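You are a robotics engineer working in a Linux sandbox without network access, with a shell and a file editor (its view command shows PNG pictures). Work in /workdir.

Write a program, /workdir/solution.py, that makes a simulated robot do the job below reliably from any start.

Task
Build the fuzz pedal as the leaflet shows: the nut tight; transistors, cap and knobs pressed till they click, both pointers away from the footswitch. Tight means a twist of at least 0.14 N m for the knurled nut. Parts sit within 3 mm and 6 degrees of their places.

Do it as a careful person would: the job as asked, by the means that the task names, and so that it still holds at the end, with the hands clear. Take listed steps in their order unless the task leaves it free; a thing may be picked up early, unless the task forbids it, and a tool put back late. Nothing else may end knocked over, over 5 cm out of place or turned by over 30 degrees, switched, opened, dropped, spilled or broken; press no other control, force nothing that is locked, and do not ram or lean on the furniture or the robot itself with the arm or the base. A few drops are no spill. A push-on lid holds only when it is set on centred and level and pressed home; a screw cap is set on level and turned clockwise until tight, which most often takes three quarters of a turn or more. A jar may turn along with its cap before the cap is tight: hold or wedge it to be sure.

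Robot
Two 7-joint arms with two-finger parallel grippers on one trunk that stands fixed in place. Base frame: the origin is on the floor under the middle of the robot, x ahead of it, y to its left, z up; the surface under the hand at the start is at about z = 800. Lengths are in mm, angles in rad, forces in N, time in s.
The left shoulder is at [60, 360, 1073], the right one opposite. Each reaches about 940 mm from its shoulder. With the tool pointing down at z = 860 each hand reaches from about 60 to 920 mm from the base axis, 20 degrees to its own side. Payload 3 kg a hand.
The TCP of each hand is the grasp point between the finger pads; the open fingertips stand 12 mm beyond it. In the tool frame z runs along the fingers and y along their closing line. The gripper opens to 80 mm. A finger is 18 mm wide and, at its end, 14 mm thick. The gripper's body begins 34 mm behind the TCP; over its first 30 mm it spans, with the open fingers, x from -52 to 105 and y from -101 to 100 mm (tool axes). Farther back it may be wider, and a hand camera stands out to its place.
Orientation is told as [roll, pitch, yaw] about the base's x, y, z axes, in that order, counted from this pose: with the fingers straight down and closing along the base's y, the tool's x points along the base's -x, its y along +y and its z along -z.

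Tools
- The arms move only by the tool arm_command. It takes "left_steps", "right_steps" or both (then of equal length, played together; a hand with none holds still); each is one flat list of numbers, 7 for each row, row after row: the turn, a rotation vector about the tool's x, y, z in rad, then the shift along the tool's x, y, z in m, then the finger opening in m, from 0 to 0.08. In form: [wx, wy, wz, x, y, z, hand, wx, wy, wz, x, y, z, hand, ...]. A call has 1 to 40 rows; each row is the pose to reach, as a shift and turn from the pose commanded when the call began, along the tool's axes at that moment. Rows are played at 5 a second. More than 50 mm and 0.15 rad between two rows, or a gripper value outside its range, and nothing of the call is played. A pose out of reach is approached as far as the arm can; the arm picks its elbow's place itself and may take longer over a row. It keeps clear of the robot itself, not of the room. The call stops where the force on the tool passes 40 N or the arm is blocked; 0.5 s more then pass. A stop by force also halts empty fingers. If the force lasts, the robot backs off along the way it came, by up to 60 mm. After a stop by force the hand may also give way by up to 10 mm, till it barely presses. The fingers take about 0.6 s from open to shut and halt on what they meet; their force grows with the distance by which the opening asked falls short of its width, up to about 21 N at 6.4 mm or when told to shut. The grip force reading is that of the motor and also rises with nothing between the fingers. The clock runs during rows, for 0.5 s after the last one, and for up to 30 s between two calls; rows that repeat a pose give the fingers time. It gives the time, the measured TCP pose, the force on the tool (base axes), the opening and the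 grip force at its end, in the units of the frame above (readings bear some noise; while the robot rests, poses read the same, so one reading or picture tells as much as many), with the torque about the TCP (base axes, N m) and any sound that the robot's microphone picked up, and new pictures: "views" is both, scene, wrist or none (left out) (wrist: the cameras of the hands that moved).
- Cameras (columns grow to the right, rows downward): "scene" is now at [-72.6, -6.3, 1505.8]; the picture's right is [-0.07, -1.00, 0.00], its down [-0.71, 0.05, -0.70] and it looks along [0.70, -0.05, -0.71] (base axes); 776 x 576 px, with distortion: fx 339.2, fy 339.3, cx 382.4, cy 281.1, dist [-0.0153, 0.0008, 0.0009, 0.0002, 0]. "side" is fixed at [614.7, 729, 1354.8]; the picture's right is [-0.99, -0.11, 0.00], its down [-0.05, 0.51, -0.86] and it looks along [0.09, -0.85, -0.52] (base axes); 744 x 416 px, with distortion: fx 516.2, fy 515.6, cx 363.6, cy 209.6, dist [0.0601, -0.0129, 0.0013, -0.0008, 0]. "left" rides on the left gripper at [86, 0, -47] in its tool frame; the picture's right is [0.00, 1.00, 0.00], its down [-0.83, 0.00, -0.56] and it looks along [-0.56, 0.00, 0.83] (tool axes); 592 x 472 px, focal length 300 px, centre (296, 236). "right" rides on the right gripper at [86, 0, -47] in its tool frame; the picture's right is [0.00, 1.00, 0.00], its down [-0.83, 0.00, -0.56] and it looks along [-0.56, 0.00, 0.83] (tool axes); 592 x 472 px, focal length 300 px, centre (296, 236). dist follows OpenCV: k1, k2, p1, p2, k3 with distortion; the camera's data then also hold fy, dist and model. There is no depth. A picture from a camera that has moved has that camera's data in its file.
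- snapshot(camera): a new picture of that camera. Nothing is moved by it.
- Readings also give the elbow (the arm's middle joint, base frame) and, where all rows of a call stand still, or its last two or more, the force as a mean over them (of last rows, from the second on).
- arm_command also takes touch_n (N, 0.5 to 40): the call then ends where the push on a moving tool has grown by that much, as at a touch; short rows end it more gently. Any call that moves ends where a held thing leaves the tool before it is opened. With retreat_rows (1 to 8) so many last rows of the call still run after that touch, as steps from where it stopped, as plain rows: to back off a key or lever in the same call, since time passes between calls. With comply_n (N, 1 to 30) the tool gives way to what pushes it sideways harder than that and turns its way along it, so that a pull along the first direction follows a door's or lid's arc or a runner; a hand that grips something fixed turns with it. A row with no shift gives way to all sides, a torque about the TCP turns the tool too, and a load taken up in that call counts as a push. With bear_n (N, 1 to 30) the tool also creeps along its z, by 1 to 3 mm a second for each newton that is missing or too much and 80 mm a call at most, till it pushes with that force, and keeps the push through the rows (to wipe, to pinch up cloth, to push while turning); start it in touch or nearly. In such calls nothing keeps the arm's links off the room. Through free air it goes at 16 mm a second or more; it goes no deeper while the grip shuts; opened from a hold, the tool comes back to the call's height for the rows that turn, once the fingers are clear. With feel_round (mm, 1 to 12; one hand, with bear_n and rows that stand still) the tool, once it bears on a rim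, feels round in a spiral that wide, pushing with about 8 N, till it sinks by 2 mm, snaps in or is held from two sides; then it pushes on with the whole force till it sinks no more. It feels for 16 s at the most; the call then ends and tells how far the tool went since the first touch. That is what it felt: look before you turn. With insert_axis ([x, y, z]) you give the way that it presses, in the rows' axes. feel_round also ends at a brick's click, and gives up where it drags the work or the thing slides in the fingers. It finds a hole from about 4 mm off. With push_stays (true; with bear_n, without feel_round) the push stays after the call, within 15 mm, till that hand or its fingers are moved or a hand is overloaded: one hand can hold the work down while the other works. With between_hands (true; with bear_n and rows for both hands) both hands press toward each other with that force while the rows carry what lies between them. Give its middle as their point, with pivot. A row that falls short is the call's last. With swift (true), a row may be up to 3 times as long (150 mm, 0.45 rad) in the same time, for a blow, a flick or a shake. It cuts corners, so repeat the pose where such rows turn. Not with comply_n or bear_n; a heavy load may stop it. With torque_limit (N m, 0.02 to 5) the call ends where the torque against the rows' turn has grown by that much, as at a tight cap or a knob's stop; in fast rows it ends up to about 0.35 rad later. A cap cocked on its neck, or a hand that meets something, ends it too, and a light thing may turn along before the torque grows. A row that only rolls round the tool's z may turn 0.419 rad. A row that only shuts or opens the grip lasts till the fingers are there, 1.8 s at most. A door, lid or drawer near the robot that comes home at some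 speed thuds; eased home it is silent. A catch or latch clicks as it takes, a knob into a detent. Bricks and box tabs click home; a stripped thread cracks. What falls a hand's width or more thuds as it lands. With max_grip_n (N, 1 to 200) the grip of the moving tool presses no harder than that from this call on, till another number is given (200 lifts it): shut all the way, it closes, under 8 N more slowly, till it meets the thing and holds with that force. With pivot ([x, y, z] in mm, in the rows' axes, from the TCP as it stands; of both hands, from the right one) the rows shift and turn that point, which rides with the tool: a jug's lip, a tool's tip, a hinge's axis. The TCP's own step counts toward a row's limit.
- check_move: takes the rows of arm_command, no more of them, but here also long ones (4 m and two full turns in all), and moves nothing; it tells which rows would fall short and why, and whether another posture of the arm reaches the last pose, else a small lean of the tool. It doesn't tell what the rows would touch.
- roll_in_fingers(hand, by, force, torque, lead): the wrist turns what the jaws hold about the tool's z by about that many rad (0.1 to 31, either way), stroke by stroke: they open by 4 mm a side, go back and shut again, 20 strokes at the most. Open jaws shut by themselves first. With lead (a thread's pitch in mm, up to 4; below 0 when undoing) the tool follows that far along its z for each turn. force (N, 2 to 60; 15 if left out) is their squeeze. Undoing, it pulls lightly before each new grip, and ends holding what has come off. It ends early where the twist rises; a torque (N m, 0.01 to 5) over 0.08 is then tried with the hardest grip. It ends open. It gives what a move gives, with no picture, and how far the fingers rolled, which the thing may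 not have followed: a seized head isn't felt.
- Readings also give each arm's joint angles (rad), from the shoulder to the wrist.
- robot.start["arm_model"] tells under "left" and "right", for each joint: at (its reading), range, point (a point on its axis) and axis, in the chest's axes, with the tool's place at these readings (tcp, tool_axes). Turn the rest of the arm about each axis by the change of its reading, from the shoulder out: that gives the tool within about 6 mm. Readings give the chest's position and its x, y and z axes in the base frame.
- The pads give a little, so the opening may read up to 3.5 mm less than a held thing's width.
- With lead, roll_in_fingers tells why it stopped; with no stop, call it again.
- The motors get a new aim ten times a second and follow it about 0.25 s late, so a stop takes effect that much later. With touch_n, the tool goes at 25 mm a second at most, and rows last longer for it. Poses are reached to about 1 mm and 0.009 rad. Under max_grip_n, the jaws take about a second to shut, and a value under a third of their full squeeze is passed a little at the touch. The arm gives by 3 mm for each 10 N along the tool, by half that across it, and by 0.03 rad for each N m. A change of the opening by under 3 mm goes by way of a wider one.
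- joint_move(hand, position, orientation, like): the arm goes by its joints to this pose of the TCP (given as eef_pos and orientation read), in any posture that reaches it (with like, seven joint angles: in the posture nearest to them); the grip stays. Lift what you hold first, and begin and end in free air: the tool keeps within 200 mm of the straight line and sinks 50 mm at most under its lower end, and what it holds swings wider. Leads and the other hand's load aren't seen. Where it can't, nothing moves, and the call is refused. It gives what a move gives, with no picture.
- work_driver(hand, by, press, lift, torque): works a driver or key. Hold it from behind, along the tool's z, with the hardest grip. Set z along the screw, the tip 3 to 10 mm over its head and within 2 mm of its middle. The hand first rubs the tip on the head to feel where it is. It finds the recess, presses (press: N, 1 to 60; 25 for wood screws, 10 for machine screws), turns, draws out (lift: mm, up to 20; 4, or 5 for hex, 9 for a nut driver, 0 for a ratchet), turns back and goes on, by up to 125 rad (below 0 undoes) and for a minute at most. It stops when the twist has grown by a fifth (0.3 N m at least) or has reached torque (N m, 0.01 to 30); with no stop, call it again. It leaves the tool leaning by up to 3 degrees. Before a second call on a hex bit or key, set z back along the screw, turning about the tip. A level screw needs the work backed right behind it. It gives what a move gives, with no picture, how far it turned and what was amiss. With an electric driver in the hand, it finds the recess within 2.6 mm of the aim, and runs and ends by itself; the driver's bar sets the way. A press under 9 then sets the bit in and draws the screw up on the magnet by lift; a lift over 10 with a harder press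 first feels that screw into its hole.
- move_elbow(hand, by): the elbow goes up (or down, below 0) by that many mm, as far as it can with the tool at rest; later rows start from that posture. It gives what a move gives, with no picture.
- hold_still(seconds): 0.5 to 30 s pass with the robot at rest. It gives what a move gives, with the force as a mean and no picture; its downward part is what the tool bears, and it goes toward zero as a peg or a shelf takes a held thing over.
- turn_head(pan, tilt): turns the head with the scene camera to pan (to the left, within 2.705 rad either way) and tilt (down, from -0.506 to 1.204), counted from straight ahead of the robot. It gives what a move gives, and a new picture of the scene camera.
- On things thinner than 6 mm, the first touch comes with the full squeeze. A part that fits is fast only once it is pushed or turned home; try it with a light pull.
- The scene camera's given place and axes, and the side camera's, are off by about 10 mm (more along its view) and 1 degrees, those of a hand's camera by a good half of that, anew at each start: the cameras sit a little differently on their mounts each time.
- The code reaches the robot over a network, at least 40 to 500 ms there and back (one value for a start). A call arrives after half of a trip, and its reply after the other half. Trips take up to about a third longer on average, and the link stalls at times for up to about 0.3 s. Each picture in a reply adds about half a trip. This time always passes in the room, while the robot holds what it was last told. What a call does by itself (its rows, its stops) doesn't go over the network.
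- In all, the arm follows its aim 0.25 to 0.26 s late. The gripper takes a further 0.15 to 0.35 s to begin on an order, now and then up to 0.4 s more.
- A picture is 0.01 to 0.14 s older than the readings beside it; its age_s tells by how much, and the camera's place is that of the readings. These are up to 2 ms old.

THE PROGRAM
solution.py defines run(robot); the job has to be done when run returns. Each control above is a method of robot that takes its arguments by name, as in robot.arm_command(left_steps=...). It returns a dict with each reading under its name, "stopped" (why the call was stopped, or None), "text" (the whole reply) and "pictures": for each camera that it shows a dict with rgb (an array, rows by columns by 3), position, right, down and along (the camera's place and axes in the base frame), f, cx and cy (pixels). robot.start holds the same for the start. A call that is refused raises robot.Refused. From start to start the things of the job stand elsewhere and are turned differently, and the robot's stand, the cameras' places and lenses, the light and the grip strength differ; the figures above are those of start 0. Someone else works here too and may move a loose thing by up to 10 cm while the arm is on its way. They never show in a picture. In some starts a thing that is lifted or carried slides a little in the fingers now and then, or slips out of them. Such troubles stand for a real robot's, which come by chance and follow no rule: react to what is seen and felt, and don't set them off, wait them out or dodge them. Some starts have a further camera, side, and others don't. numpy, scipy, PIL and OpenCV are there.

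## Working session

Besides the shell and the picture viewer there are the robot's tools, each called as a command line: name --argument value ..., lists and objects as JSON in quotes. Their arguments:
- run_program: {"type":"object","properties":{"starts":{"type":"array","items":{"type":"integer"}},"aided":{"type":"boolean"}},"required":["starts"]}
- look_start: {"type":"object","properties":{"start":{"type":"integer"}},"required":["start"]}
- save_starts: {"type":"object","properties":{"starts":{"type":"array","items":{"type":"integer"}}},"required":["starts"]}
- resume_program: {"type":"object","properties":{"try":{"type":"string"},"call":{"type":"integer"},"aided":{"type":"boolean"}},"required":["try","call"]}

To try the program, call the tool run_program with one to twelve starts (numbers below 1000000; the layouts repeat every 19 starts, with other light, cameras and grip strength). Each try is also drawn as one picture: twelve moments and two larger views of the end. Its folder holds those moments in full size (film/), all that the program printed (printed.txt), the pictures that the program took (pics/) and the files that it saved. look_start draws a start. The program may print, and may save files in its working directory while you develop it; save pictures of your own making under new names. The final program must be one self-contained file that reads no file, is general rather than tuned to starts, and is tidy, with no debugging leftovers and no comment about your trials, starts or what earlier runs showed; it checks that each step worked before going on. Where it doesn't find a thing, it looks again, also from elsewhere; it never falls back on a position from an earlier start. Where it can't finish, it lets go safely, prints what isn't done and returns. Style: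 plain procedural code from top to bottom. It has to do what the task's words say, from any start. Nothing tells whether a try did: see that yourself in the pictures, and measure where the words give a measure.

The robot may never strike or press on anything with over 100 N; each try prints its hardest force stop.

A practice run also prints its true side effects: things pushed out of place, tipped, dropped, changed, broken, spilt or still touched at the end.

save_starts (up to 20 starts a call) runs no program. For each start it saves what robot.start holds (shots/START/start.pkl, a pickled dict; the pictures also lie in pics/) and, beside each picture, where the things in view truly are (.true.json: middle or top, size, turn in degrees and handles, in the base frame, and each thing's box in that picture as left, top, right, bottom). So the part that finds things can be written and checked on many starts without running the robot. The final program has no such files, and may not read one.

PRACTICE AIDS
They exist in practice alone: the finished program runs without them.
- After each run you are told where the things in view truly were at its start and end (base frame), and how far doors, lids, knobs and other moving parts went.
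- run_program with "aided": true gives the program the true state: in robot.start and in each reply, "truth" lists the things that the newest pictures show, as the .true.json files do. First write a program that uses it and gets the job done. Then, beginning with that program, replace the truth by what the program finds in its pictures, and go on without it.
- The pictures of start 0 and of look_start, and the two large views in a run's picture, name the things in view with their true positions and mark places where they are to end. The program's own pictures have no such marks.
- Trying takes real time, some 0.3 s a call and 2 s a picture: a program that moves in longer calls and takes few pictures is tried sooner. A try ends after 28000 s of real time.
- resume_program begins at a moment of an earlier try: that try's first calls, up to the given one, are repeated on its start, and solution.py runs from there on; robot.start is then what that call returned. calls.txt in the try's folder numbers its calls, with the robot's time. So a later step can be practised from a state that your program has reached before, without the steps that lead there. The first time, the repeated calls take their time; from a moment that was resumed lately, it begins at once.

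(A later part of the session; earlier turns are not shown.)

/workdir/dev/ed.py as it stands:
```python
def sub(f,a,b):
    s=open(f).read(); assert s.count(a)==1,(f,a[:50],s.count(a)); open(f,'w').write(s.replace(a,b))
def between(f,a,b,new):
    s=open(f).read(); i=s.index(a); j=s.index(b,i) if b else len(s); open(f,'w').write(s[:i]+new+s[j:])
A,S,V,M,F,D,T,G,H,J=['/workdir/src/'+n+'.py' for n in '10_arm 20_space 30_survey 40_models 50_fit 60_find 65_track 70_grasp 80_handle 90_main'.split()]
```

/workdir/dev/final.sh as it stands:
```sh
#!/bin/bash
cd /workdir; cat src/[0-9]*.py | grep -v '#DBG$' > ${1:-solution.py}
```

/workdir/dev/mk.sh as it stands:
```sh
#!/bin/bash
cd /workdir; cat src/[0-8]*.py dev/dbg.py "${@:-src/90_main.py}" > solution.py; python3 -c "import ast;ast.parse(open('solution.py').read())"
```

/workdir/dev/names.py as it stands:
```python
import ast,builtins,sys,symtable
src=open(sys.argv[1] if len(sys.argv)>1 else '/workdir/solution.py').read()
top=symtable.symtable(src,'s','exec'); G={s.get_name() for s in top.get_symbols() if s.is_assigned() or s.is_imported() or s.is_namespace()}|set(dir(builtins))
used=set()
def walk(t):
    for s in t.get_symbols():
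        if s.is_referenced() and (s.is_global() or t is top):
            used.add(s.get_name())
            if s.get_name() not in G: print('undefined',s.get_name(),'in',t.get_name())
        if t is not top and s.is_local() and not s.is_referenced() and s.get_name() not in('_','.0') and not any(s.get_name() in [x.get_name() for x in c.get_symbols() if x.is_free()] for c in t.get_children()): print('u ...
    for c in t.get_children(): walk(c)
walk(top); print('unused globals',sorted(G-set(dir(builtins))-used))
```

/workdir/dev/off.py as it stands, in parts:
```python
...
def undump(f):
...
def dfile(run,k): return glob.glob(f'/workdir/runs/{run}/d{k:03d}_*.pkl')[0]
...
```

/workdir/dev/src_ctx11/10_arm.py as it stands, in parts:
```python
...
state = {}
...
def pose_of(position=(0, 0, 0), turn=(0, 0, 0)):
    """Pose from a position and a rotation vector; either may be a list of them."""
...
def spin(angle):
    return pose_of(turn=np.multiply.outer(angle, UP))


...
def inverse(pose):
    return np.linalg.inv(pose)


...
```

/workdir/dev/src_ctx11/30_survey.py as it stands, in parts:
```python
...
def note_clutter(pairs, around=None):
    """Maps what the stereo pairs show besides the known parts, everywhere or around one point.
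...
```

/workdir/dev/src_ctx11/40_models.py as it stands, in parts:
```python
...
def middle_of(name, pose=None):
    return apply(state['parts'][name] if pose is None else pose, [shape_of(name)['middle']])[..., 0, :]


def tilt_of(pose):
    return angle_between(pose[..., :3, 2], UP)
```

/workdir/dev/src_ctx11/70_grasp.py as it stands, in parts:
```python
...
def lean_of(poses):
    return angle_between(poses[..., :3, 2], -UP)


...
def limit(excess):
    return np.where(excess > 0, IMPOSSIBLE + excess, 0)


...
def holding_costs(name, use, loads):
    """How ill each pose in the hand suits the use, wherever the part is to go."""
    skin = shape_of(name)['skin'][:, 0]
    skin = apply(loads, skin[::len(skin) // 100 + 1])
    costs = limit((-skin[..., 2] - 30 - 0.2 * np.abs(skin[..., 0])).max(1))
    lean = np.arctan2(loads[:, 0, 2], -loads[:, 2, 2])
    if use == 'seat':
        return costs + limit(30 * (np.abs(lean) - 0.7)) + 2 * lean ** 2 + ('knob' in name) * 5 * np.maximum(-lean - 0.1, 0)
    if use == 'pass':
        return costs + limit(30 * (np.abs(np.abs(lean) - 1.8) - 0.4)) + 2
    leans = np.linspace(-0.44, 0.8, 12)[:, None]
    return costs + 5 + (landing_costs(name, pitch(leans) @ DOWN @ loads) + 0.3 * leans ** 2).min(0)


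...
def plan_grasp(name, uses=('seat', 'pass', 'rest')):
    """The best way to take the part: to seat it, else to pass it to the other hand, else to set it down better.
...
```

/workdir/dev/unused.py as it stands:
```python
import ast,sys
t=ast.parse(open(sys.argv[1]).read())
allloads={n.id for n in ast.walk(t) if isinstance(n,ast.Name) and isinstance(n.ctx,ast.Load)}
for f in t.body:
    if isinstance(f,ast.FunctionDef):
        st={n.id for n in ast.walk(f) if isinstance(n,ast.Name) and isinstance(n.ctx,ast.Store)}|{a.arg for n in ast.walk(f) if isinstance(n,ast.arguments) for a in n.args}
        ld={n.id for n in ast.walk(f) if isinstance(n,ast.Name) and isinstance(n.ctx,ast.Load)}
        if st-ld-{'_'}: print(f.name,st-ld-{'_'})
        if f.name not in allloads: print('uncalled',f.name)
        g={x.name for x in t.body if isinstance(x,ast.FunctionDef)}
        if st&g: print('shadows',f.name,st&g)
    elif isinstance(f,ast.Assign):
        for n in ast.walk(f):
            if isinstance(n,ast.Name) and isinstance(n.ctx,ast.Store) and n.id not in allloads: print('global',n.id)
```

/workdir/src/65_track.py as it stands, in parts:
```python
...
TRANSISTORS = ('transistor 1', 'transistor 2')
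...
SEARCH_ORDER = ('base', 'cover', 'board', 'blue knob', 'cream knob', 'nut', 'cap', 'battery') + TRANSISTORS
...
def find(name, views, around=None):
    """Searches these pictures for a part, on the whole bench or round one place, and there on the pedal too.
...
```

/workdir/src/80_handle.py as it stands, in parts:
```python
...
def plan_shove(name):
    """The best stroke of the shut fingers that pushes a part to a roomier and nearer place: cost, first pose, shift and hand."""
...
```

View /workdir/dev/m.png

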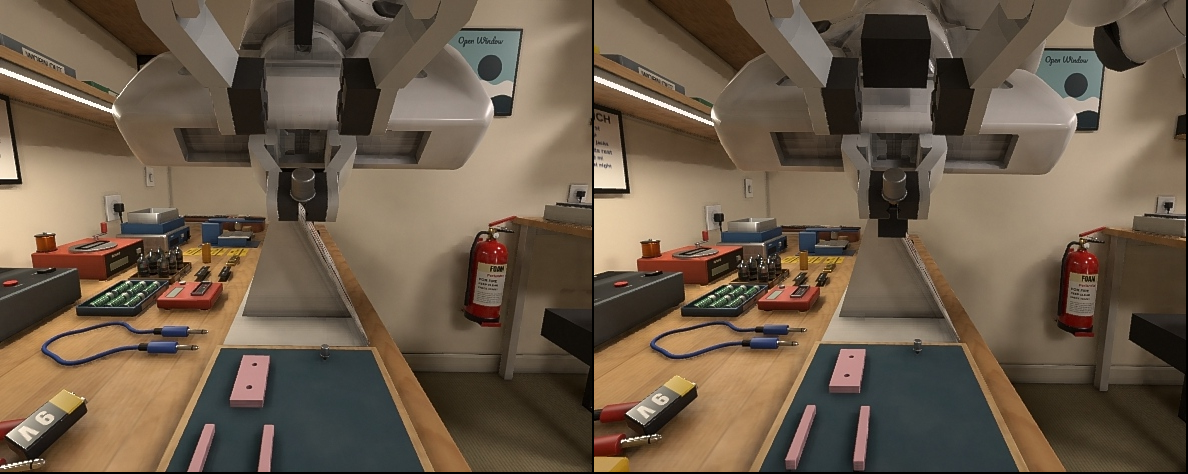

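```bash
cd /workdir && cat > /tmp/e.py <<'E'
exec(open('/workdir/dev/ed.py').read())
sub(G,"limit(30 * (np.abs(np.abs(lean) - 1.8) - 0.4)) + 2\n","limit(30 * (np.abs(np.abs(lean) - 1.8) - 0.4)) + 2 + (lean > 0) * (0.3 + 8 * np.maximum(1.8 - lean, 0))\n")
E
python3 /tmp/e.py; cat > dev/t_x.py <<'E'
exec(open('/workdir/dev/off.py').read())
np.set_printoptions(suppress=True,precision=2)
for run,k in (('039_start243',12),('039_start242',9),('039_start228',11),('039_start246',19),('039_start230',17)):
    d=undump(dfile(run,k)); name=d['name']; state['parts'][name]=d['pose']
    for turn in ((0,1.57,3.14,4.7) if k==12 else (0,)):
        c=middle_of(name,d['pose']); state['parts'][name]=pose_of(c)@spin(turn)@pose_of(-c)@d['pose']
        if k==17: note_clutter(d['pairs'],c)
        p=plan_grasp(name)
        if 'hand' not in p: print(run,p); continue
        L=inverse(p['grasp']); print(run,turn,p['hand'],p['use'],round(p['cost'],1),'lean',round(np.arctan2(L[0,2],-L[2,2]),2),L[:3,3],round(np.degrees(lean_of(state['parts'][name]@p['closing']))))
print(plan_shove(name))
E
OMP_NUM_THREADS=1 python3 dev/t_x.py
```

```text
039_start243 0 right pass 3.7 lean 1.72 [ 4.74 -0.   10.71] 7
039_start243 1.57 right rest 5.5 lean 0.79 [-0.89  8.   10.94] 5
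039_start243 3.14 right pass 2.4 lean -1.57 [-4.5   0.   10.16] 6
039_start243 4.7 right rest 5.5 lean -1.31 [-0.11 -8.   10.93] 5
039_start242 0 right pass 2.3 lean -1.59 [-4.49 -0.    9.87] 4
039_start228 0 left pass 2.3 lean -1.59 [-4.44 -0.   10.95] 5
039_start246 0 right pass 2.3 lean -1.62 [-4.5  -0.   10.78] 3
039_start230 0 right rest 9.9 lean 2.6 [-4.68  7.62  9.6 ] 41
(np.float64(4.8273099126369186), array([[   0.72,   -0.25,    0.64,  940.5 ],
       [  -0.37,   -0.93,    0.05, -200.55],
       [   0.58,   -0.27,   -0.77,  820.23],
       [   0.  ,    0.  ,    0.  ,    1.  ]]), array([-5.73, 31.47,  0.  ]), 'right')
```

```bash
cd /workdir && cat > dev/t_sv.py <<'E'
exec(open('/workdir/dev/off.py').read())
log=lambda *a:None
for f in sorted(glob.glob('/workdir/runs/03[89]*/d001_survey*'))[int(sys.argv[1])::2]:
    d=undump(f); old=dict(state['parts']); t=time.time()
    for n in SEARCH_ORDER: state['parts'].pop(n,None)
    msg=[]
    for n in SEARCH_ORDER:
        find(n,d['views'])
    for n in SEARCH_ORDER:
        olds=[middle_of(m,old[m]) for m in (TRANSISTORS if n in TRANSISTORS else (n,)) if m in old]
        if n not in state['parts']: msg.append((n,'missing',np.round(olds).tolist()))
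        elif not olds or np.linalg.norm(olds-middle_of(n),axis=1).min()>3: msg.append((n,middle_of(n).round().tolist(),int(np.degrees(tilt_of(state['parts'][n]))),np.round(olds).tolist()))
    print(f[14:26],int(time.time()-t),msg,flush=True)
E
export OMP_NUM_THREADS=1; time (timeout 560 python3 dev/t_sv.py 0 & timeout 560 python3 dev/t_sv.py 1; wait)
```

```text
038_start210 22 []
038_start211 29 []
038_start213 23 []
038_start216 28 []
038_start218 27 []
038_start220 48 []
038_start221 42 []
038_start222 20 []
038_start223 20 []
038_start225 21 [('cover', [755.0, 59.0, 829.0], 0, []), ('cap', [593.0, -11.0, 806.0], 0, [[593.0, -11.0, 803.0]])]
038_start226 19 []
038_start227 29 []
039_start228 25 []
039_start231 34 [('cap', [625.0, -29.0, 818.0], 0, [[625.0, -29.0, 815.0]])]
039_start230 46 []
039_start234 30 [('cap', [572.0, -258.0, 818.0], 0, [[572.0, -258.0, 815.0]])]
039_start233 36 []
039_start238 29 []
039_start236 23 [('cap', [716.0, -273.0, 818.0], 0, [[716.0, -273.0, 815.0]])]
039_start242 20 []
039_start239 24 [('cap', [749.0, -130.0, 806.0], 0, [[749.0, -130.0, 803.0]])]
039_start244 23 []
039_start243 20 []
039_start246 38 []
real	6m9.134s
user	11m21.773s
sys	0m3.829s
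```

```bash
cd /workdir && dev/mk.sh && python3 dev/names.py | grep undefined; dev/final.sh /tmp/final.py; python3 dev/names.py /tmp/final.py | grep undefined; python3 dev/unused.py /tmp/final.py; grep -n "agreement(" src/*.py | cut -c1-170
```

```text
search {'score'}
look_again {'attempt'}
uncalled run
src/50_fit.py:129:def agreement(name, pose, views):
src/60_find.py:150:    edges, colours, weight, brass = agreement(name, pose, views)
src/65_track.py:157:    pose, marks = max(((pose, agreement(name, pose, views)) for pose in fits), key=lambda fit: fit[1][2])
src/65_track.py:182:        fits.append((min(agreement(model, pose, views)[:2]) - 0.05 * (extent > 0), pose))
src/80_handle.py:36:    marks, moved = agreement(name, seen, views), np.linalg.norm(middle_of(name, seen) - middle_of(name))
src/80_handle.py:174:    marks = agreement(name, pose, views)
src/80_handle.py:201:    shares = np.array([agreement(name, pose, views)[0] for pose in fits])
```

run_program --starts '[230,229,232,235,237,240,241,245,249,252,254,258]' --aided false

```text
start 230: the program ran to its end; ended at 1176 s after 601 calls; force stops 0; side effects: none; picture: runs/040_start230/film.png
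truly, at the start (base frame, mm): fuzz circuit board middle [809.0, -150.0, 840.0], turned -90.0 degrees; nine volt battery middle [680.0, -166.0, 820.0], turned -108.0 degrees; pedal cover middle [718.0, 158.0, 829.0], turned -16.0 degrees; germanium transistor middle [942.0, -172.0, 805.0], turned -20.0 degrees; germanium transistor middle [717.0, -107.0, 820.0], turned 179.0 degrees; knurled nut middle [890.0, -56.0, 805.0], turned 175.0 degrees; footswitch cap middle [644.0, -272.0, 806.0], turned 57.0 degrees; pointer knob middle [642.0, -5.0, 808.0], turned -126.0 degrees; pointer knob middle [807.0, 234.0, 808.0], turned 87.0 degrees; pedal base middle [765.0, -50.0, 846.0], turned -90.0 degrees; fuzz pedal leaflet middle [765.0, -535.0, 933.0], turned -90.0 degrees; pedal work board middle [765.0, -50.0, 810.0], turned -90.0 degrees; hook-up wire middle [910.0, 138.0, 802.0], turned -90.0 degrees
truly, at the end (base frame, mm): fuzz circuit board middle [799.0, -51.0, 846.0], turned -89.0 degrees; nine volt battery middle [680.0, -166.0, 820.0], turned -108.0 degrees; pedal cover middle [718.0, 158.0, 829.0], turned -16.0 degrees; germanium transistor middle [738.0, -204.0, 817.0], turned -6.0 degrees; germanium transistor middle [784.0, -38.0, 843.0], turned 75.0 degrees; knurled nut middle [767.0, 40.0, 817.0], turned 173.0 degrees; footswitch cap middle [644.0, -272.0, 806.0], turned 57.0 degrees; pointer knob middle [642.0, -5.0, 808.0], turned -126.0 degrees; pointer knob middle [807.0, 234.0, 808.0], turned 87.0 degrees
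truly, parts that move: cable tester out socket turns from 0 (shut) to 30 (open) degrees: 0 at the start, 0 to 0 on the way, 0 at the end; cable tester test button slides from 0 (shut) to 3 (open) mm: -0 at the start, -0 to -0 on the way, -0 at the end; cable tester in socket turns from 0 (shut) to 30 (open) degrees: 0 at the start, 0 to 0 on the way, 0 at the end
Stopped, as the transistor 2 could not be fitted. Not done: transistor 2, battery, cover, nut, cap, cream knob, blue knob.

start 229: the program ran to its end; ended at 1407 s after 756 calls; force stops 0; side effects: none; picture: runs/040_start229/film.png
truly, at the start (base frame, mm): fuzz circuit board middle [759.0, -150.0, 840.0], turned -90.0 degrees; nine volt battery middle [805.0, -217.0, 820.0], turned -10.0 degrees; pedal cover middle [715.0, 55.0, 829.0], turned -90.0 degrees; germanium transistor middle [621.0, -137.0, 820.0], turned -4.0 degrees; germanium transistor middle [642.0, -171.0, 820.0], turned -155.0 degrees; knurled nut middle [753.0, 209.0, 817.0], turned 42.0 degrees; footswitch cap middle [849.0, -15.0, 806.0], turned -18.0 degrees; pointer knob middle [595.0, 180.0, 808.0], turned 56.0 degrees; pointer knob middle [787.0, 137.0, 820.0], turned -75.0 degrees; fuzz pedal leaflet middle [715.0, -535.0, 933.0], turned -90.0 degrees; hook-up wire middle [860.0, 138.0, 802.0], turned -90.0 degrees; pedal base middle [715.0, -50.0, 846.0], turned -90.0 degrees; soldering iron middle [965.0, 270.0, 848.0], turned -90.0 degrees
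truly, at the end (base frame, mm): fuzz circuit board middle [747.0, -46.0, 846.0], turned -88.0 degrees; nine volt battery middle [687.0, -47.0, 828.0], turned -90.0 degrees; pedal cover middle [714.0, -47.0, 837.0], turned -89.0 degrees; germanium transistor middle [732.0, -61.0, 838.0], turned 43.0 degrees; germanium transistor middle [731.0, -33.0, 837.0], turned 46.0 degrees; knurled nut middle [655.0, -47.0, 859.0], turned -55.0 degrees; footswitch cap middle [655.0, -47.0, 878.0], turned 11.0 degrees; pointer knob middle [768.0, -31.0, 864.0], turned -88.0 degrees; pointer knob middle [769.0, -60.0, 864.0], turned -90.0 degrees
truly, parts that move: cable tester out socket turns from 0 (shut) to 30 (open) degrees: 0 at the start, 0 to 0 on the way, 0 at the end; cable tester test button slides from 0 (shut) to 3 (open) mm: -0 at the start, -0 to -0 on the way, -0 at the end; cable tester in socket turns from 0 (shut) to 30 (open) degrees: 0 at the start, 0 to 0 on the way, 0 at the end
The pedal is built.

start 232: the program ran to its end; ended at 1643 s after 745 calls; force stops 0; side effects: none; picture: runs/040_start232/film.png
truly, at the start (base frame, mm): fuzz circuit board middle [809.0, -100.0, 840.0], turned -90.0 degrees; nine volt battery middle [881.0, -195.0, 816.0], turned -28.0 degrees; pedal cover middle [765.0, 105.0, 829.0], turned -90.0 degrees; germanium transistor middle [656.0, -50.0, 808.0], turned -18.0 degrees; germanium transistor middle [848.0, -242.0, 820.0], turned 42.0 degrees; knurled nut middle [888.0, -6.0, 805.0], turned -90.0 degrees; footswitch cap middle [749.0, -211.0, 818.0], turned 115.0 degrees; pointer knob middle [890.0, 152.0, 808.0], turned -23.0 degrees; pointer knob middle [642.0, 81.0, 810.0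], turned 95.0 degrees; fuzz pedal leaflet middle [765.0, -485.0, 933.0], turned -90.0 degrees; pedal base middle [765.0, 0.0, 846.0], turned -90.0 degrees
truly, at the end (base frame, mm): fuzz circuit board middle [797.0, -1.0, 846.0], turned -91.0 degrees; nine volt battery middle [736.0, -1.0, 828.0], turned -90.0 degrees; pedal cover middle [765.0, -1.0, 837.0], turned -91.0 degrees; germanium transistor middle [781.0, -15.0, 838.0], turned -83.0 degrees; germanium transistor middle [782.0, 13.0, 838.0], turned 140.0 degrees; knurled nut middle [705.0, 0.0, 859.0], turned 154.0 degrees; footswitch cap middle [705.0, 0.0, 878.0], turned -85.0 degrees; pointer knob middle [819.0, 13.0, 864.0], turned -91.0 degrees; pointer knob middle [819.0, -16.0, 864.0], turned -88.0 degrees
truly, parts that move: cable tester test button slides from 0 (shut) to 3 (open) mm: -0 at the start, -0 to -0 on the way, -0 at the end; cable tester out socket turns from 0 (shut) to 30 (open) degrees: 0 at the start, 0 to 0 on the way, 0 at the end; cable tester in socket turns from 0 (shut) to 30 (open) degrees: 0 at the start, 0 to 0 on the way, 0 at the end
The pedal is built.

start 235: the program ran to its end; ended at 1431 s after 774 calls; force stops 0; side effects: none; picture: runs/040_start235/film.png
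truly, at the start (base frame, mm): fuzz circuit board middle [659.0, -200.0, 840.0], turned -90.0 degrees; nine volt battery middle [739.0, -306.0, 808.0], turned 71.0 degrees; pedal cover middle [615.0, 5.0, 829.0], turned -90.0 degrees; germanium transistor middle [611.0, 60.0, 820.0], turned 160.0 degrees; germanium transistor middle [580.0, -268.0, 820.0], turned 130.0 degrees; knurled nut middle [506.0, 26.0, 811.0], turned -80.0 degrees; footswitch cap middle [661.0, -346.0, 818.0], turned -9.0 degrees; pointer knob middle [653.0, 134.0, 820.0], turned 166.0 degrees; pointer knob middle [728.0, -5.0, 814.0], turned 130.0 degrees; soldering iron middle [865.0, 220.0, 848.0], turned -90.0 degrees; fuzz pedal leaflet middle [615.0, -585.0, 933.0], turned -90.0 degrees; hook-up wire middle [760.0, 88.0, 802.0], turned -90.0 degrees; pedal circuit board middle [815.0, 90.0, 810.0], turned -90.0 degrees; iron stand middle [855.0, 220.0, 827.0], turned -90.0 degrees; cable tester out socket middle [822.0, -30.0, 841.0], turned to 0.0 degrees (shut 0.0, open 30.0); soldering iron lead middle [853.0, 261.0, 808.0]
truly, at the end (base frame, mm): fuzz circuit board middle [645.0, -102.0, 846.0], turned -88.0 degrees; nine volt battery middle [585.0, -104.0, 828.0], turned -88.0 degrees; pedal cover middle [613.0, -103.0, 837.0], turned -88.0 degrees; germanium transistor middle [629.0, -88.0, 837.0], turned -11.0 degrees; knurled nut middle [552.0, -104.0, 859.0], turned 45.0 degrees; footswitch cap middle [552.0, -104.0, 878.0], turned -120.0 degrees; pointer knob middle [666.0, -86.0, 864.0], turned -89.0 degrees; pointer knob middle [667.0, -115.0, 864.0], turned -88.0 degrees; fuzz pedal leaflet middle [540.0, -592.0, 933.0], turned -69.0 degrees
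truly, parts that move: cable tester out socket turns from 0 (shut) to 30 (open) degrees: 0 at the start, 0 to 0 on the way, 0 at the end; cable tester test button slides from 0 (shut) to 3 (open) mm: -0 at the start, -0 to -0 on the way, -0 at the end; cable tester in socket turns from 0 (shut) to 30 (open) degrees: 0 at the start, 0 to 0 on the way, 0 at the end; cell tester test button slides from 0 (shut) to 3 (open) mm: -0 at the start, -0 to -0 on the way, -0 at the end
The pedal is built.
These have clicked home but look askew: transistor 2.

start 237: the program ran to its end; ended at 1111 s after 619 calls; force stops 0; side effects: none; picture: runs/040_start237/film.png
truly, at the start (base frame, mm): fuzz circuit board middle [759.0, -100.0, 840.0], turned -90.0 degrees; nine volt battery middle [829.0, -117.0, 819.0], turned -88.0 degrees; pedal cover middle [669.0, 164.0, 829.0], turned -26.0 degrees; germanium transistor middle [661.0, -235.0, 820.0], turned -99.0 degrees; germanium transistor middle [636.0, -133.0, 820.0], turned -150.0 degrees; knurled nut middle [851.0, 128.0, 805.0], turned 38.0 degrees; footswitch cap middle [810.0, -176.0, 818.0], turned -153.0 degrees; pointer knob middle [603.0, -23.0, 808.0], turned -160.0 degrees; pointer knob middle [837.0, 241.0, 808.0], turned -133.0 degrees; fuzz pedal leaflet middle [715.0, -485.0, 933.0], turned -90.0 degrees; pedal base middle [715.0, 0.0, 846.0], turned -90.0 degrees; pedal work board middle [715.0, 0.0, 810.0], turned -90.0 degrees; jack plug middle [868.0, -260.0, 807.0], turned -90.0 degrees; jack plug middle [868.0, -300.0, 807.0], turned -90.0 degrees; jack plug middle [868.0, -165.0, 807.0], turned -90.0 degrees
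truly, at the end (base frame, mm): fuzz circuit board middle [749.0, -2.0, 846.0], turned -91.0 degrees; nine volt battery middle [688.0, 0.0, 828.0], turned -91.0 degrees; pedal cover middle [716.0, 0.0, 837.0], turned -92.0 degrees; germanium transistor middle [733.0, -16.0, 837.0], turned -62.0 degrees; germanium transistor middle [734.0, 12.0, 837.0], turned -122.0 degrees; knurled nut middle [656.0, 1.0, 859.0], turned -163.0 degrees; footswitch cap middle [656.0, 1.0, 878.0], turned -112.0 degrees; pointer knob middle [771.0, 12.0, 864.0], turned -91.0 degrees; pointer knob middle [770.0, -17.0, 864.0], turned -91.0 degrees
truly, parts that move: cable tester test button slides from 0 (shut) to 3 (open) mm: -0 at the start, -0 to -0 on the way, -0 at the end; cable tester out socket turns from 0 (shut) to 30 (open) degrees: 0 at the start, 0 to 0 on the way, 0 at the end; cable tester in socket turns from 0 (shut) to 30 (open) degrees: 0 at the start, 0 to 0 on the way, 0 at the end
The pedal is built.

start 240: the program ran to its end; ended at 1237 s after 666 calls; force stops 0; side effects: none; picture: runs/040_start240/film.png
truly, at the start (base frame, mm): fuzz circuit board middle [760.0, -150.0, 840.0], turned -90.0 degrees; nine volt battery middle [589.0, -162.0, 813.0], turned -107.0 degrees; pedal cover middle [715.0, 55.0, 829.0], turned -90.0 degrees; germanium transistor middle [846.0, 34.0, 808.0], turned 65.0 degrees; germanium transistor middle [847.0, -268.0, 808.0], turned -2.0 degrees; knurled nut middle [844.0, -106.0, 805.0], turned 109.0 degrees; footswitch cap middle [598.0, -277.0, 806.0], turned 31.0 degrees; pointer knob middle [597.0, 137.0, 808.0], turned -28.0 degrees; pointer knob middle [603.0, -15.0, 808.0], turned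 -40.0 degrees; fuzz pedal leaflet middle [715.0, -535.0, 933.0], turned -90.0 degrees; pedal base middle [715.0, -50.0, 846.0], turned -90.0 degrees; pedal work board middle [715.0, -50.0, 810.0], turned -90.0 degrees
truly, at the end (base frame, mm): fuzz circuit board middle [748.0, -50.0, 846.0], turned -89.0 degrees; nine volt battery middle [688.0, -51.0, 828.0], turned -89.0 degrees; pedal cover middle [716.0, -51.0, 837.0], turned -89.0 degrees; germanium transistor middle [732.0, -36.0, 838.0], turned 101.0 degrees; knurled nut middle [655.0, -51.0, 859.0], turned -18.0 degrees; footswitch cap middle [655.0, -51.0, 878.0], turned 148.0 degrees; pointer knob middle [769.0, -35.0, 864.0], turned -89.0 degrees; pointer knob middle [770.0, -64.0, 864.0], turned -89.0 degrees
truly, parts that move: cable tester out socket turns from 0 (shut) to 30 (open) degrees: 0 at the start, 0 to 0 on the way, 0 at the end; cable tester test button slides from 0 (shut) to 3 (open) mm: -0 at the start, -0 to -0 on the way, -0 at the end; cable tester in socket turns from 0 (shut) to 30 (open) degrees: 0 at the start, 0 to 0 on the way, 0 at the end
The pedal is built.

start 241: the program ran to its end; ended at 1210 s after 716 calls; force stops 0; side effects: none; picture: runs/040_start241/film.png
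truly, at the start (base frame, mm): fuzz circuit board middle [709.0, -100.0, 840.0], turned -90.0 degrees; nine volt battery middle [592.0, -235.0, 820.0], turned -31.0 degrees; pedal cover middle [737.0, 248.0, 829.0], turned 0.0 degrees; germanium transistor middle [617.0, 100.0, 820.0], turned -170.0 degrees; germanium transistor middle [773.0, -185.0, 808.0], turned -82.0 degrees; knurled nut middle [543.0, 37.0, 805.0], turned 116.0 degrees; footswitch cap middle [654.0, -162.0, 818.0], turned 45.0 degrees; pointer knob middle [777.0, 48.0, 814.0], turned -49.0 degrees; pointer knob middle [580.0, 197.0, 820.0], turned -118.0 degrees; pedal base middle [665.0, 0.0, 846.0], turned -90.0 degrees; hook-up wire middle [810.0, 188.0, 802.0], turned -90.0 degrees; pedal work board middle [665.0, 0.0, 810.0], turned -90.0 degrees; pedal circuit board middle [865.0, 190.0, 810.0], turned -90.0 degrees; cable tester out socket middle [872.0, 70.0, 841.0], turned to 0.0 degrees (shut 0.0, open 30.0); soldering iron middle [915.0, 320.0, 848.0], turned -90.0 degrees; cable tester test button middle [862.0, 20.0, 842.0], slid to -0.0 (shut 0.0, open 3.0)
truly, at the end (base frame, mm): fuzz circuit board middle [698.0, -1.0, 846.0], turned -91.0 degrees; nine volt battery middle [638.0, -2.0, 828.0], turned -90.0 degrees; pedal cover middle [665.0, -2.0, 837.0], turned -90.0 degrees; germanium transistor middle [683.0, 13.0, 837.0], turned 25.0 degrees; germanium transistor middle [682.0, -15.0, 837.0], turned -118.0 degrees; knurled nut middle [605.0, -2.0, 859.0], turned 180.0 degrees; footswitch cap middle [605.0, -2.0, 878.0], turned 68.0 degrees; pointer knob middle [720.0, 13.0, 864.0], turned -90.0 degrees; pointer knob middle [719.0, -16.0, 864.0], turned -90.0 degrees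; fuzz pedal leaflet middle [665.0, -485.0, 933.0], turned -90.0 degrees
truly, parts that move: cable tester out socket turns from 0 (shut) to 30 (open) degrees: 0 at the start, 0 to 0 on the way, 0 at the end; cable tester test button slides from 0 (shut) to 3 (open) mm: -0 at the start, -0 to -0 on the way, -0 at the end; cable tester in socket turns from 0 (shut) to 30 (open) degrees: 0 at the start, 0 to 0 on the way, 0 at the end
The pedal is built.

start 245: the program ran to its end; ended at 1327 s after 742 calls; force stops 0; side effects: none; picture: runs/040_start245/film.png
truly, at the start (base frame, mm): fuzz circuit board middle [660.0, -150.0, 840.0], turned -90.0 degrees; nine volt battery middle [746.0, -197.0, 808.0], turned -171.0 degrees; pedal cover middle [615.0, 55.0, 829.0], turned -90.0 degrees; germanium transistor middle [679.0, -197.0, 820.0], turned -163.0 degrees; germanium transistor middle [611.0, -250.0, 820.0], turned -26.0 degrees; knurled nut middle [628.0, 254.0, 805.0], turned 144.0 degrees; footswitch cap middle [560.0, -179.0, 818.0], turned -75.0 degrees; pointer knob middle [644.0, 152.0, 820.0], turned -155.0 degrees; pointer knob middle [729.0, 77.0, 808.0], turned 157.0 degrees; fuzz pedal leaflet middle [615.0, -535.0, 933.0], turned -90.0 degrees; pedal base middle [615.0, -50.0, 846.0], turned -90.0 degrees; pedal work board middle [615.0, -50.0, 810.0], turned -90.0 degrees; hook-up wire middle [760.0, 138.0, 802.0], turned -90.0 degrees; cable tester out socket middle [822.0, 20.0, 841.0], turned to 0.0 degrees (shut 0.0, open 30.0); jack plug middle [768.0, -310.0, 807.0], turned -90.0 degrees; jack plug middle [768.0, -350.0, 807.0], turned -90.0 degrees
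truly, at the end (base frame, mm): fuzz circuit board middle [645.0, -43.0, 846.0], turned -86.0 degrees; nine volt battery middle [585.0, -47.0, 828.0], turned -86.0 degrees; pedal cover middle [612.0, -45.0, 837.0], turned -86.0 degrees; germanium transistor middle [629.0, -30.0, 838.0], turned 118.0 degrees; germanium transistor middle [631.0, -58.0, 837.0], turned 110.0 degrees; knurled nut middle [553.0, -49.0, 859.0], turned -25.0 degrees; footswitch cap middle [553.0, -49.0, 878.0], turned 59.0 degrees; pointer knob middle [666.0, -27.0, 864.0], turned -85.0 degrees; pointer knob middle [668.0, -56.0, 864.0], turned -85.0 degrees; fuzz pedal leaflet middle [615.0, -535.0, 933.0], turned -90.0 degrees
truly, parts that move: cable tester out socket turns from 0 (shut) to 30 (open) degrees: 0 at the start, 0 to 0 on the way, 0 at the end; cable tester test button slides from 0 (shut) to 3 (open) mm: -0 at the start, -0 to -0 on the way, -0 at the end; cable tester in socket turns from 0 (shut) to 30 (open) degrees: 0 at the start, 0 to 0 on the way, 0 at the end
The pedal is built.

start 249: the program ran to its end; ended at 1446 s after 627 calls; force stops 0; side effects: none; picture: runs/040_start249/film.png
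truly, at the start (base frame, mm): fuzz circuit board middle [809.0, -150.0, 840.0], turned -90.0 degrees; nine volt battery middle [680.0, -166.0, 820.0], turned -108.0 degrees; pedal cover middle [718.0, 158.0, 829.0], turned -16.0 degrees; germanium transistor middle [942.0, -171.0, 805.0], turned -20.0 degrees; germanium transistor middle [717.0, -107.0, 820.0], turned 179.0 degrees; knurled nut middle [891.0, -55.0, 805.0], turned 175.0 degrees; footswitch cap middle [644.0, -272.0, 806.0], turned 57.0 degrees; pointer knob middle [642.0, -5.0, 808.0], turned -126.0 degrees; pointer knob middle [807.0, 234.0, 808.0], turned 87.0 degrees; fuzz pedal leaflet middle [765.0, -535.0, 933.0], turned -90.0 degrees; pedal base middle [765.0, -50.0, 846.0], turned -90.0 degrees; pedal work board middle [765.0, -50.0, 810.0], turned -90.0 degrees; jack plug middle [918.0, -310.0, 807.0], turned -90.0 degrees; jack plug middle [918.0, -350.0, 807.0], turned -90.0 degrees; jack plug middle [949.0, -239.0, 807.0], turned -97.0 degrees
truly, at the end (base frame, mm): fuzz circuit board middle [797.0, -49.0, 846.0], turned -90.0 degrees; nine volt battery middle [680.0, -166.0, 820.0], turned -108.0 degrees; pedal cover middle [718.0, 158.0, 829.0], turned -16.0 degrees; germanium transistor middle [962.0, -174.0, 806.0], turned 176.0 degrees; germanium transistor middle [782.0, -35.0, 843.0], turned 131.0 degrees; knurled nut middle [768.0, 38.0, 817.0], turned 156.0 degrees; footswitch cap middle [644.0, -272.0, 806.0], turned 57.0 degrees; pointer knob middle [642.0, -5.0, 808.0], turned -126.0 degrees; pointer knob middle [807.0, 234.0, 808.0], turned 87.0 degrees
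truly, parts that move: cable tester out socket turns from 0 (shut) to 30 (open) degrees: 0 at the start, 0 to 0 on the way, 0 at the end; cable tester test button slides from 0 (shut) to 3 (open) mm: -0 at the start, -0 to -0 on the way, -0 at the end; cable tester in socket turns from 0 (shut) to 30 (open) degrees: 0 at the start, 0 to 0 on the way, 0 at the end
Stopped, as the transistor 2 could not be fitted. Not done: transistor 2, battery, cover, nut, cap, cream knob, blue knob.

start 252: the program ran to its end; ended at 1247 s after 734 calls; force stops 0; side effects: none; picture: runs/040_start252/film.png
truly, at the start (base frame, mm): fuzz circuit board middle [709.0, -50.0, 840.0], turned -90.0 degrees; nine volt battery middle [835.0, -107.0, 816.0], turned 27.0 degrees; pedal cover middle [569.0, -107.0, 829.0], turned -175.0 degrees; germanium transistor middle [542.0, 164.0, 808.0], turned 89.0 degrees; germanium transistor middle [554.0, 47.0, 808.0], turned -89.0 degrees; knurled nut middle [549.0, 328.0, 805.0], turned 17.0 degrees; footswitch cap middle [684.0, -147.0, 818.0], turned 27.0 degrees; pointer knob middle [783.0, 318.0, 808.0], turned 73.0 degrees; pointer knob middle [726.0, 329.0, 808.0], turned -89.0 degrees; fuzz pedal leaflet middle [665.0, -435.0, 933.0], turned -90.0 degrees; pedal base middle [665.0, 50.0, 846.0], turned -90.0 degrees; pedal work board middle [665.0, 50.0, 810.0], turned -90.0 degrees; hook-up wire middle [810.0, 238.0, 802.0], turned -90.0 degrees; jack plug middle [818.0, -250.0, 807.0], turned -90.0 degrees; jack plug middle [818.0, -210.0, 807.0], turned -90.0 degrees; pedal circuit board middle [865.0, 240.0, 810.0], turned -90.0 degrees
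truly, at the end (base frame, mm): fuzz circuit board middle [698.0, 49.0, 846.0], turned -90.0 degrees; pedal cover middle [666.0, 49.0, 837.0], turned -90.0 degrees; germanium transistor middle [682.0, 63.0, 837.0], turned 42.0 degrees; germanium transistor middle [682.0, 35.0, 837.0], turned -41.0 degrees; knurled nut middle [606.0, 49.0, 859.0], turned -139.0 degrees; footswitch cap middle [606.0, 49.0, 878.0], turned 97.0 degrees; pointer knob middle [719.0, 64.0, 864.0], turned -90.0 degrees; pointer knob middle [719.0, 35.0, 864.0], turned -90.0 degrees; fuzz pedal leaflet middle [665.0, -435.0, 933.0], turned -90.0 degrees
truly, parts that move: cable tester out socket turns from 0 (shut) to 30 (open) degrees: 0 at the start, 0 to 0 on the way, 0 at the end; cable tester test button slides from 0 (shut) to 3 (open) mm: -0 at the start, -0 to -0 on the way, -0 at the end; cable tester in socket turns from 0 (shut) to 30 (open) degrees: 0 at the start, 0 to 0 on the way, 0 at the end
The pedal is built.

start 254: the program ran to its end; ended at 1460 s after 870 calls; force stops 0; side effects: none; picture: runs/040_start254/film.png
truly, at the start (base frame, mm): fuzz circuit board middle [659.0, -200.0, 840.0], turned -90.0 degrees; nine volt battery middle [739.0, -306.0, 808.0], turned 71.0 degrees; pedal cover middle [615.0, 5.0, 829.0], turned -90.0 degrees; germanium transistor middle [611.0, 60.0, 820.0], turned 160.0 degrees; germanium transistor middle [580.0, -268.0, 820.0], turned 130.0 degrees; knurled nut middle [506.0, 26.0, 811.0], turned -80.0 degrees; footswitch cap middle [661.0, -346.0, 818.0], turned -9.0 degrees; pointer knob middle [653.0, 134.0, 820.0], turned 166.0 degrees; pointer knob middle [728.0, -5.0, 814.0], turned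 130.0 degrees; fuzz pedal leaflet middle [615.0, -585.0, 933.0], turned -90.0 degrees; jack plug middle [768.0, -360.0, 807.0], turned -90.0 degrees; jack plug middle [768.0, -400.0, 807.0], turned -90.0 degrees; hook-up wire middle [760.0, 88.0, 802.0], turned -90.0 degrees; pedal base middle [615.0, -100.0, 846.0], turned -90.0 degrees; jack plug middle [768.0, -265.0, 807.0], turned -90.0 degrees; pedal circuit board middle [815.0, 90.0, 810.0], turned -90.0 degrees
truly, at the end (base frame, mm): fuzz circuit board middle [645.0, -94.0, 846.0], turned -87.0 degrees; nine volt battery middle [585.0, -99.0, 828.0], turned -87.0 degrees; pedal cover middle [613.0, -96.0, 837.0], turned -86.0 degrees; germanium transistor middle [631.0, -109.0, 837.0], turned -57.0 degrees; knurled nut middle [553.0, -100.0, 859.0], turned -118.0 degrees; footswitch cap middle [553.0, -100.0, 878.0], turned 73.0 degrees; pointer knob middle [666.0, -79.0, 864.0], turned -85.0 degrees; pointer knob middle [668.0, -107.0, 864.0], turned -89.0 degrees; fuzz pedal leaflet middle [614.0, -586.0, 933.0], turned -90.0 degrees
truly, parts that move: cable tester out socket turns from 0 (shut) to 30 (open) degrees: 0 at the start, 0 to 0 on the way, 0 at the end; cable tester test button slides from 0 (shut) to 3 (open) mm: -0 at the start, -0 to -0 on the way, -0 at the end; cable tester in socket turns from 0 (shut) to 30 (open) degrees: 0 at the start, 0 to 0 on the way, 0 at the end
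The pedal is built.

start 258: the program ran to its end; ended at 1327 s after 663 calls; force stops 0; side effects: none; picture: runs/040_start258/film.png
truly, at the start (base frame, mm): fuzz circuit board middle [659.0, -150.0, 840.0], turned -90.0 degrees; nine volt battery middle [588.0, -279.0, 820.0], turned 163.0 degrees; pedal cover middle [574.0, 53.0, 829.0], turned 110.0 degrees; germanium transistor middle [495.0, -92.0, 808.0], turned 33.0 degrees; germanium transistor middle [759.0, 21.0, 808.0], turned 75.0 degrees; knurled nut middle [579.0, -136.0, 817.0], turned 166.0 degrees; footswitch cap middle [749.0, -130.0, 806.0], turned 164.0 degrees; pointer knob middle [502.0, 183.0, 813.0], turned 162.0 degrees; pointer knob middle [728.0, 198.0, 808.0], turned 63.0 degrees; pedal base middle [615.0, -50.0, 846.0], turned -90.0 degrees; pedal work board middle [615.0, -50.0, 810.0], turned -90.0 degrees; jack plug middle [768.0, -215.0, 807.0], turned -90.0 degrees; jack plug middle [768.0, -175.0, 807.0], turned -90.0 degrees; hook-up wire middle [760.0, 138.0, 802.0], turned -90.0 degrees; jack plug middle [768.0, -310.0, 807.0], turned -90.0 degrees; soldering iron middle [865.0, 270.0, 848.0], turned -90.0 degrees
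truly, at the end (base frame, mm): fuzz circuit board middle [648.0, -51.0, 846.0], turned -90.0 degrees; nine volt battery middle [586.0, -51.0, 828.0], turned -90.0 degrees; pedal cover middle [616.0, -51.0, 837.0], turned -89.0 degrees; germanium transistor middle [632.0, -37.0, 837.0], turned -5.0 degrees; germanium transistor middle [632.0, -65.0, 837.0], turned 8.0 degrees; knurled nut middle [555.0, -51.0, 859.0], turned 89.0 degrees; footswitch cap middle [555.0, -51.0, 878.0], turned -21.0 degrees; pointer knob middle [669.0, -37.0, 864.0], turned -90.0 degrees; pointer knob middle [669.0, -66.0, 864.0], turned -90.0 degrees; fuzz pedal leaflet middle [615.0, -535.0, 933.0], turned -90.0 degrees
truly, parts that move: cable tester out socket turns from 0 (shut) to 30 (open) degrees: 0 at the start, 0 to 0 on the way, 0 at the end; cable tester test button slides from 0 (shut) to 3 (open) mm: -0 at the start, -0 to -0 on the way, -0 at the end; cable tester in socket turns from 0 (shut) to 30 (open) degrees: 0 at the start, 0 to 0 on the way, 0 at the end
The pedal is built.
```

```bash
cd /workdir; W=140 dev/A 040_start230 040_start249 040_start235
```

```text
== 040_start230
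193 ASIDE nut 6.177534871389343
213 set down nut [ 3.17 86.79 -2.99 0.4 ] 1.1 8
372 plan transistor 2 ('right', 'rest', 9.9, 15.0, 28, 42)
388 down stopped in row 2 (TOUCH 7.0
394 down stopped in row 7 (TOUCH 5.94
396 STEP fit_part transistor 2 1
425 plan transistor 2 ('right', 'rest', 12.7, 15.0, 29, 42)
440 down stopped in row 4 (TOUCH 6.65
445 down stopped in row 8 (TOUCH 6.35
448 STEP fit_part transistor 2 2
478 plan transistor 2 ('right', 'rest', 15.0, 16, 32, 45)
478 SHOVE transistor 2 right 5.0 [ 940. -201. 820.] [ 0.64 0.05 -0.77] [-5. 32. 0.]
496 behind 2.8
500 shoved None [ 936. -168. 825.]
502 STEP fit_part transistor 2 3
519 locate transistor 2 [ 943.3 -157.6 805.4] tilt 95 yaw -38.9 [ 0.54 0.7 89.69] off [ 5.3 -15. -0. ]
531 plan transistor 2 ('right', 'rest', 12.2, 15.0, 26, 45)
547 down stopped in row 4 (TOUCH 3.25
552 down stopped in row 5 (TOUCH 5.12
557 grip right 15.0 4.7 37.4
559 set down transistor 2 [-55.9 77.81 2.03 0.08] 1.3 103
570 DROP transistor 2 [712. 26. 829.] 0.0
573 STEP fit_part transistor 2 4
627 locate transistor 2 [717.4 -66.1 826.1] tilt 28 yaw -84.6 [ 0.2 0.7 59.2] off [-1.6 1.5 1.6]
789 assembly 0.73 [ 1.6 -2.3 -0.2] [766.5 -51.8 812. ] 0.4 1
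789 plan transistor 2 ('right', 'rest', 7.7, 9.2, 16, 31)
814 set down transistor 2 [ -27.51 -159.28 2.52 0.42] 1.5 102
829 STEP fit_part transistor 2 5
861 plan transistor 2 ('right', 'pass', 2.3, 4.2, 18, 3)
880 meeting [764.31 -30. 987.57 0. 0. 0. ] 51.1 0.0
880 set down transistor 2 [ -27.6 -159.3 -0.53 0.04] 1.4 95
894 STEP fit_part transistor 2 6
920 plan transistor 2 ('right', 'pass', 2.4, 4.2, 16, 1)
942 meeting [764.31 19.04 984.16 -0. 0. -0. ] 51.1 0.0
942 set down transistor 2 [ -26.58 -157.27 -0.69 -0. ] 1.4 96
956 STEP fit_part transistor 2 7
982 plan transistor 2 ('right', 'pass', 2.3, 4.2, 18, 5)
1000 meeting [764.33 -7.94 990.23 0. 0. 0. ] 51.1 0.0
1000 set down transistor 2 [ -26.54 -156.28 2.5 0.07] 1.4 94
1023 STEP fit_part transistor 2 8
1054 plan transistor 2 ('right', 'pass', 2.3, 4.2, 18, 3)
1073 meeting [ 764.32 -19.63 1010.79 0. -0. -0. ] 51.1 0.0
1073 set down transistor 2 [ -26.59 -157.33 -1.08 0.05] 1.4 95
1097 STEP fit_part transistor 2 9
1124 plan transistor 2 ('right', 'pass', 2.3, 4.2, 18, 3)
1147 meeting [764.33 -12.41 999.11 -0. 0. 0. ] 51.1 0.0
1147 set down transistor 2 [ -26.6 -156.28 1.13 0.03] 1.4 95
1175 END the transistor 2 could not be fitted set()
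== 040_start249
182 ASIDE nut 6.224799341710564
203 DROP nut [890. -55. 844.] 0.0
228 ASIDE nut 6.137842526685426
248 set down nut [ 3.38 87.84 -3.27 0.32] 1.2 12
398 plan transistor 2 ('right', 'rest', 9.8, 15.0, 29, 41)
415 down stopped in row 2 (TOUCH 7.15
421 down stopped in row 9 (TOUCH 5.2
425 grip right 15.0 1.2 0.1
427 STEP fit_part transistor 2 1
444 locate transistor 2 [ 954.9 -170.5 805.4] tilt 95 yaw 178.1 [ 0.39 0.44 29.42] off [12.8 1. 0. ]
489 NO PLAN transistor 2 50.0
489 plan transistor 2 False
489 SHOVE transistor 2 right 122.6 [ 954. -203. 820.] [ 0.72 0.03 -0.69] [ 3. 22. 0.]
489 STEP fit_part transistor 2 2
554 NO PLAN transistor 2 50.0
554 plan transistor 2 False
554 SHOVE transistor 2 right 123.4 [ 954. -203. 820.] [ 0.72 0.03 -0.69] [ 4. 22. 0.]
554 STEP fit_part transistor 2 3
624 NO PLAN transistor 2 50.0
624 plan transistor 2 False
624 SHOVE transistor 2 right 126.4 [ 966. -201. 820.] [ 0.72 0.07 -0.69] [-20. 37. 0.]
624 STEP fit_part transistor 2 4
694 NO PLAN transistor 2 50.0
694 plan transistor 2 False
694 SHOVE transistor 2 right 123.8 [ 954. -203. 820.] [ 0.72 0.03 -0.69] [ 4. 22. 0.]
694 STEP fit_part transistor 2 5
732 locate transistor 2 [ 952.1 -308.2 807.6] tilt 76 yaw 80.5 [0 0] off [0. 0. 0.]
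764 locate transistor 2 [ 983.5 -242.6 805.4] tilt 95 yaw 98.1 [ 0.41 0.15 -24.78] off [ 1. -0.8 -1.4]
870 locate transistor 2 [ 987.1 -202.2 806.5] tilt 90 yaw -96.9 [0.54 0.14 8.55] off [ 0.1 -0.4 0.1]
916 locate transistor 2 [980.8 105.9 809.4] tilt 77 yaw 169.2 [ 0.42 0.29 13.41] off [ 1.2 -0.1 -3.8]
962 locate transistor 2 [ 936.2 -201.4 807.4] tilt 35 yaw 43.2 [ 0.32 0.45 19.18] off [ 5.4 -0.6 2.1]
962 STEP fit_part transistor 2 6
1049 locate transistor 2 [ 953.3 -351.8 805.4] tilt 95 yaw 96.9 [0 0] off [0. 0. 0.]
1049 STEP fit_part transistor 2 7
1223 locate transistor 2 [ 678. -177.3 831.2] tilt 42 yaw 159.6 [ 0.27 0.85 106.61] off [11.2 11.4 17.9]
1223 STEP fit_part transistor 2 8
1302 NO PLAN transistor 2 50.0
1302 plan transistor 2 False
1302 SHOVE transistor 2 right 123.6 [ 954. -203. 820.] [ 0.72 0.03 -0.69] [ 4. 22. 0.]
1302 STEP fit_part transistor 2 9
1410 locate transistor 2 [ 912.4 -309.1 805.4] tilt 95 yaw 76.8 [0 0] off [0. 0. 0.]
1446 END the transistor 2 could not be fitted set()
== 040_start235
332 locate transistor 2 [606.3 44.2 818.8] tilt 41 yaw -25.2 [ 0.17 0.02 -62.48] off [ -4.8 -15.9 -1.2]
362 plan transistor 2 ('left', 'pass', 3.2, 4.2, 10, 10)
382 meeting [ 615. -28.61 1014.29 0. -0. -0. ] 0.1 0.0
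399 offered [[-0.02, 0.0, 1.0], [1.93, 0.12, 0.45]] [ 0.62 0.72 127.93 0.02]
407 taking None 1.03
467 (6 pecks)
500 inspect transistor 2 [-1.7 0.3 -4.4] [ -8.3 5. -95.7] [ 0.68 0.69 157.21 0. ] False
515 inspect transistor 2 [-1.2 -1.2 -4.6] [-6.7 6.7 7.7] [ 0.63 0.67 138.27 0. ] False
545 down stopped in row 2 (TOUCH 6.51
551 down stopped in row 8 (TOUCH 5.12
553 STEP fit_part battery 1
739 plan nut ('right', 'rest', 5.6, 21.5, 36, 5)
767 set down nut [-45.54 99.72 2.41 0.34] 0.2 14
785 STEP fit_part nut 1
1149 assembly 0.54 [-3.9 -0.7 1.8] [ 612.5 -102.1 812. ] 1.8 4
1149 inspect cap [0.5 0. 0.5] [ -28.4 3.6 -120.9] [ 0.42 0.62 152.44 0. ] False
1277 plan blue knob ('left', 'rest', 5.3, 19.8, 34, 8)
1304 set down blue knob [-45.53 100.14 -2.01 -0.5 ] 0.1 6
1322 STEP fit_part blue knob 1
1431 END None {'transistor 2'}
```

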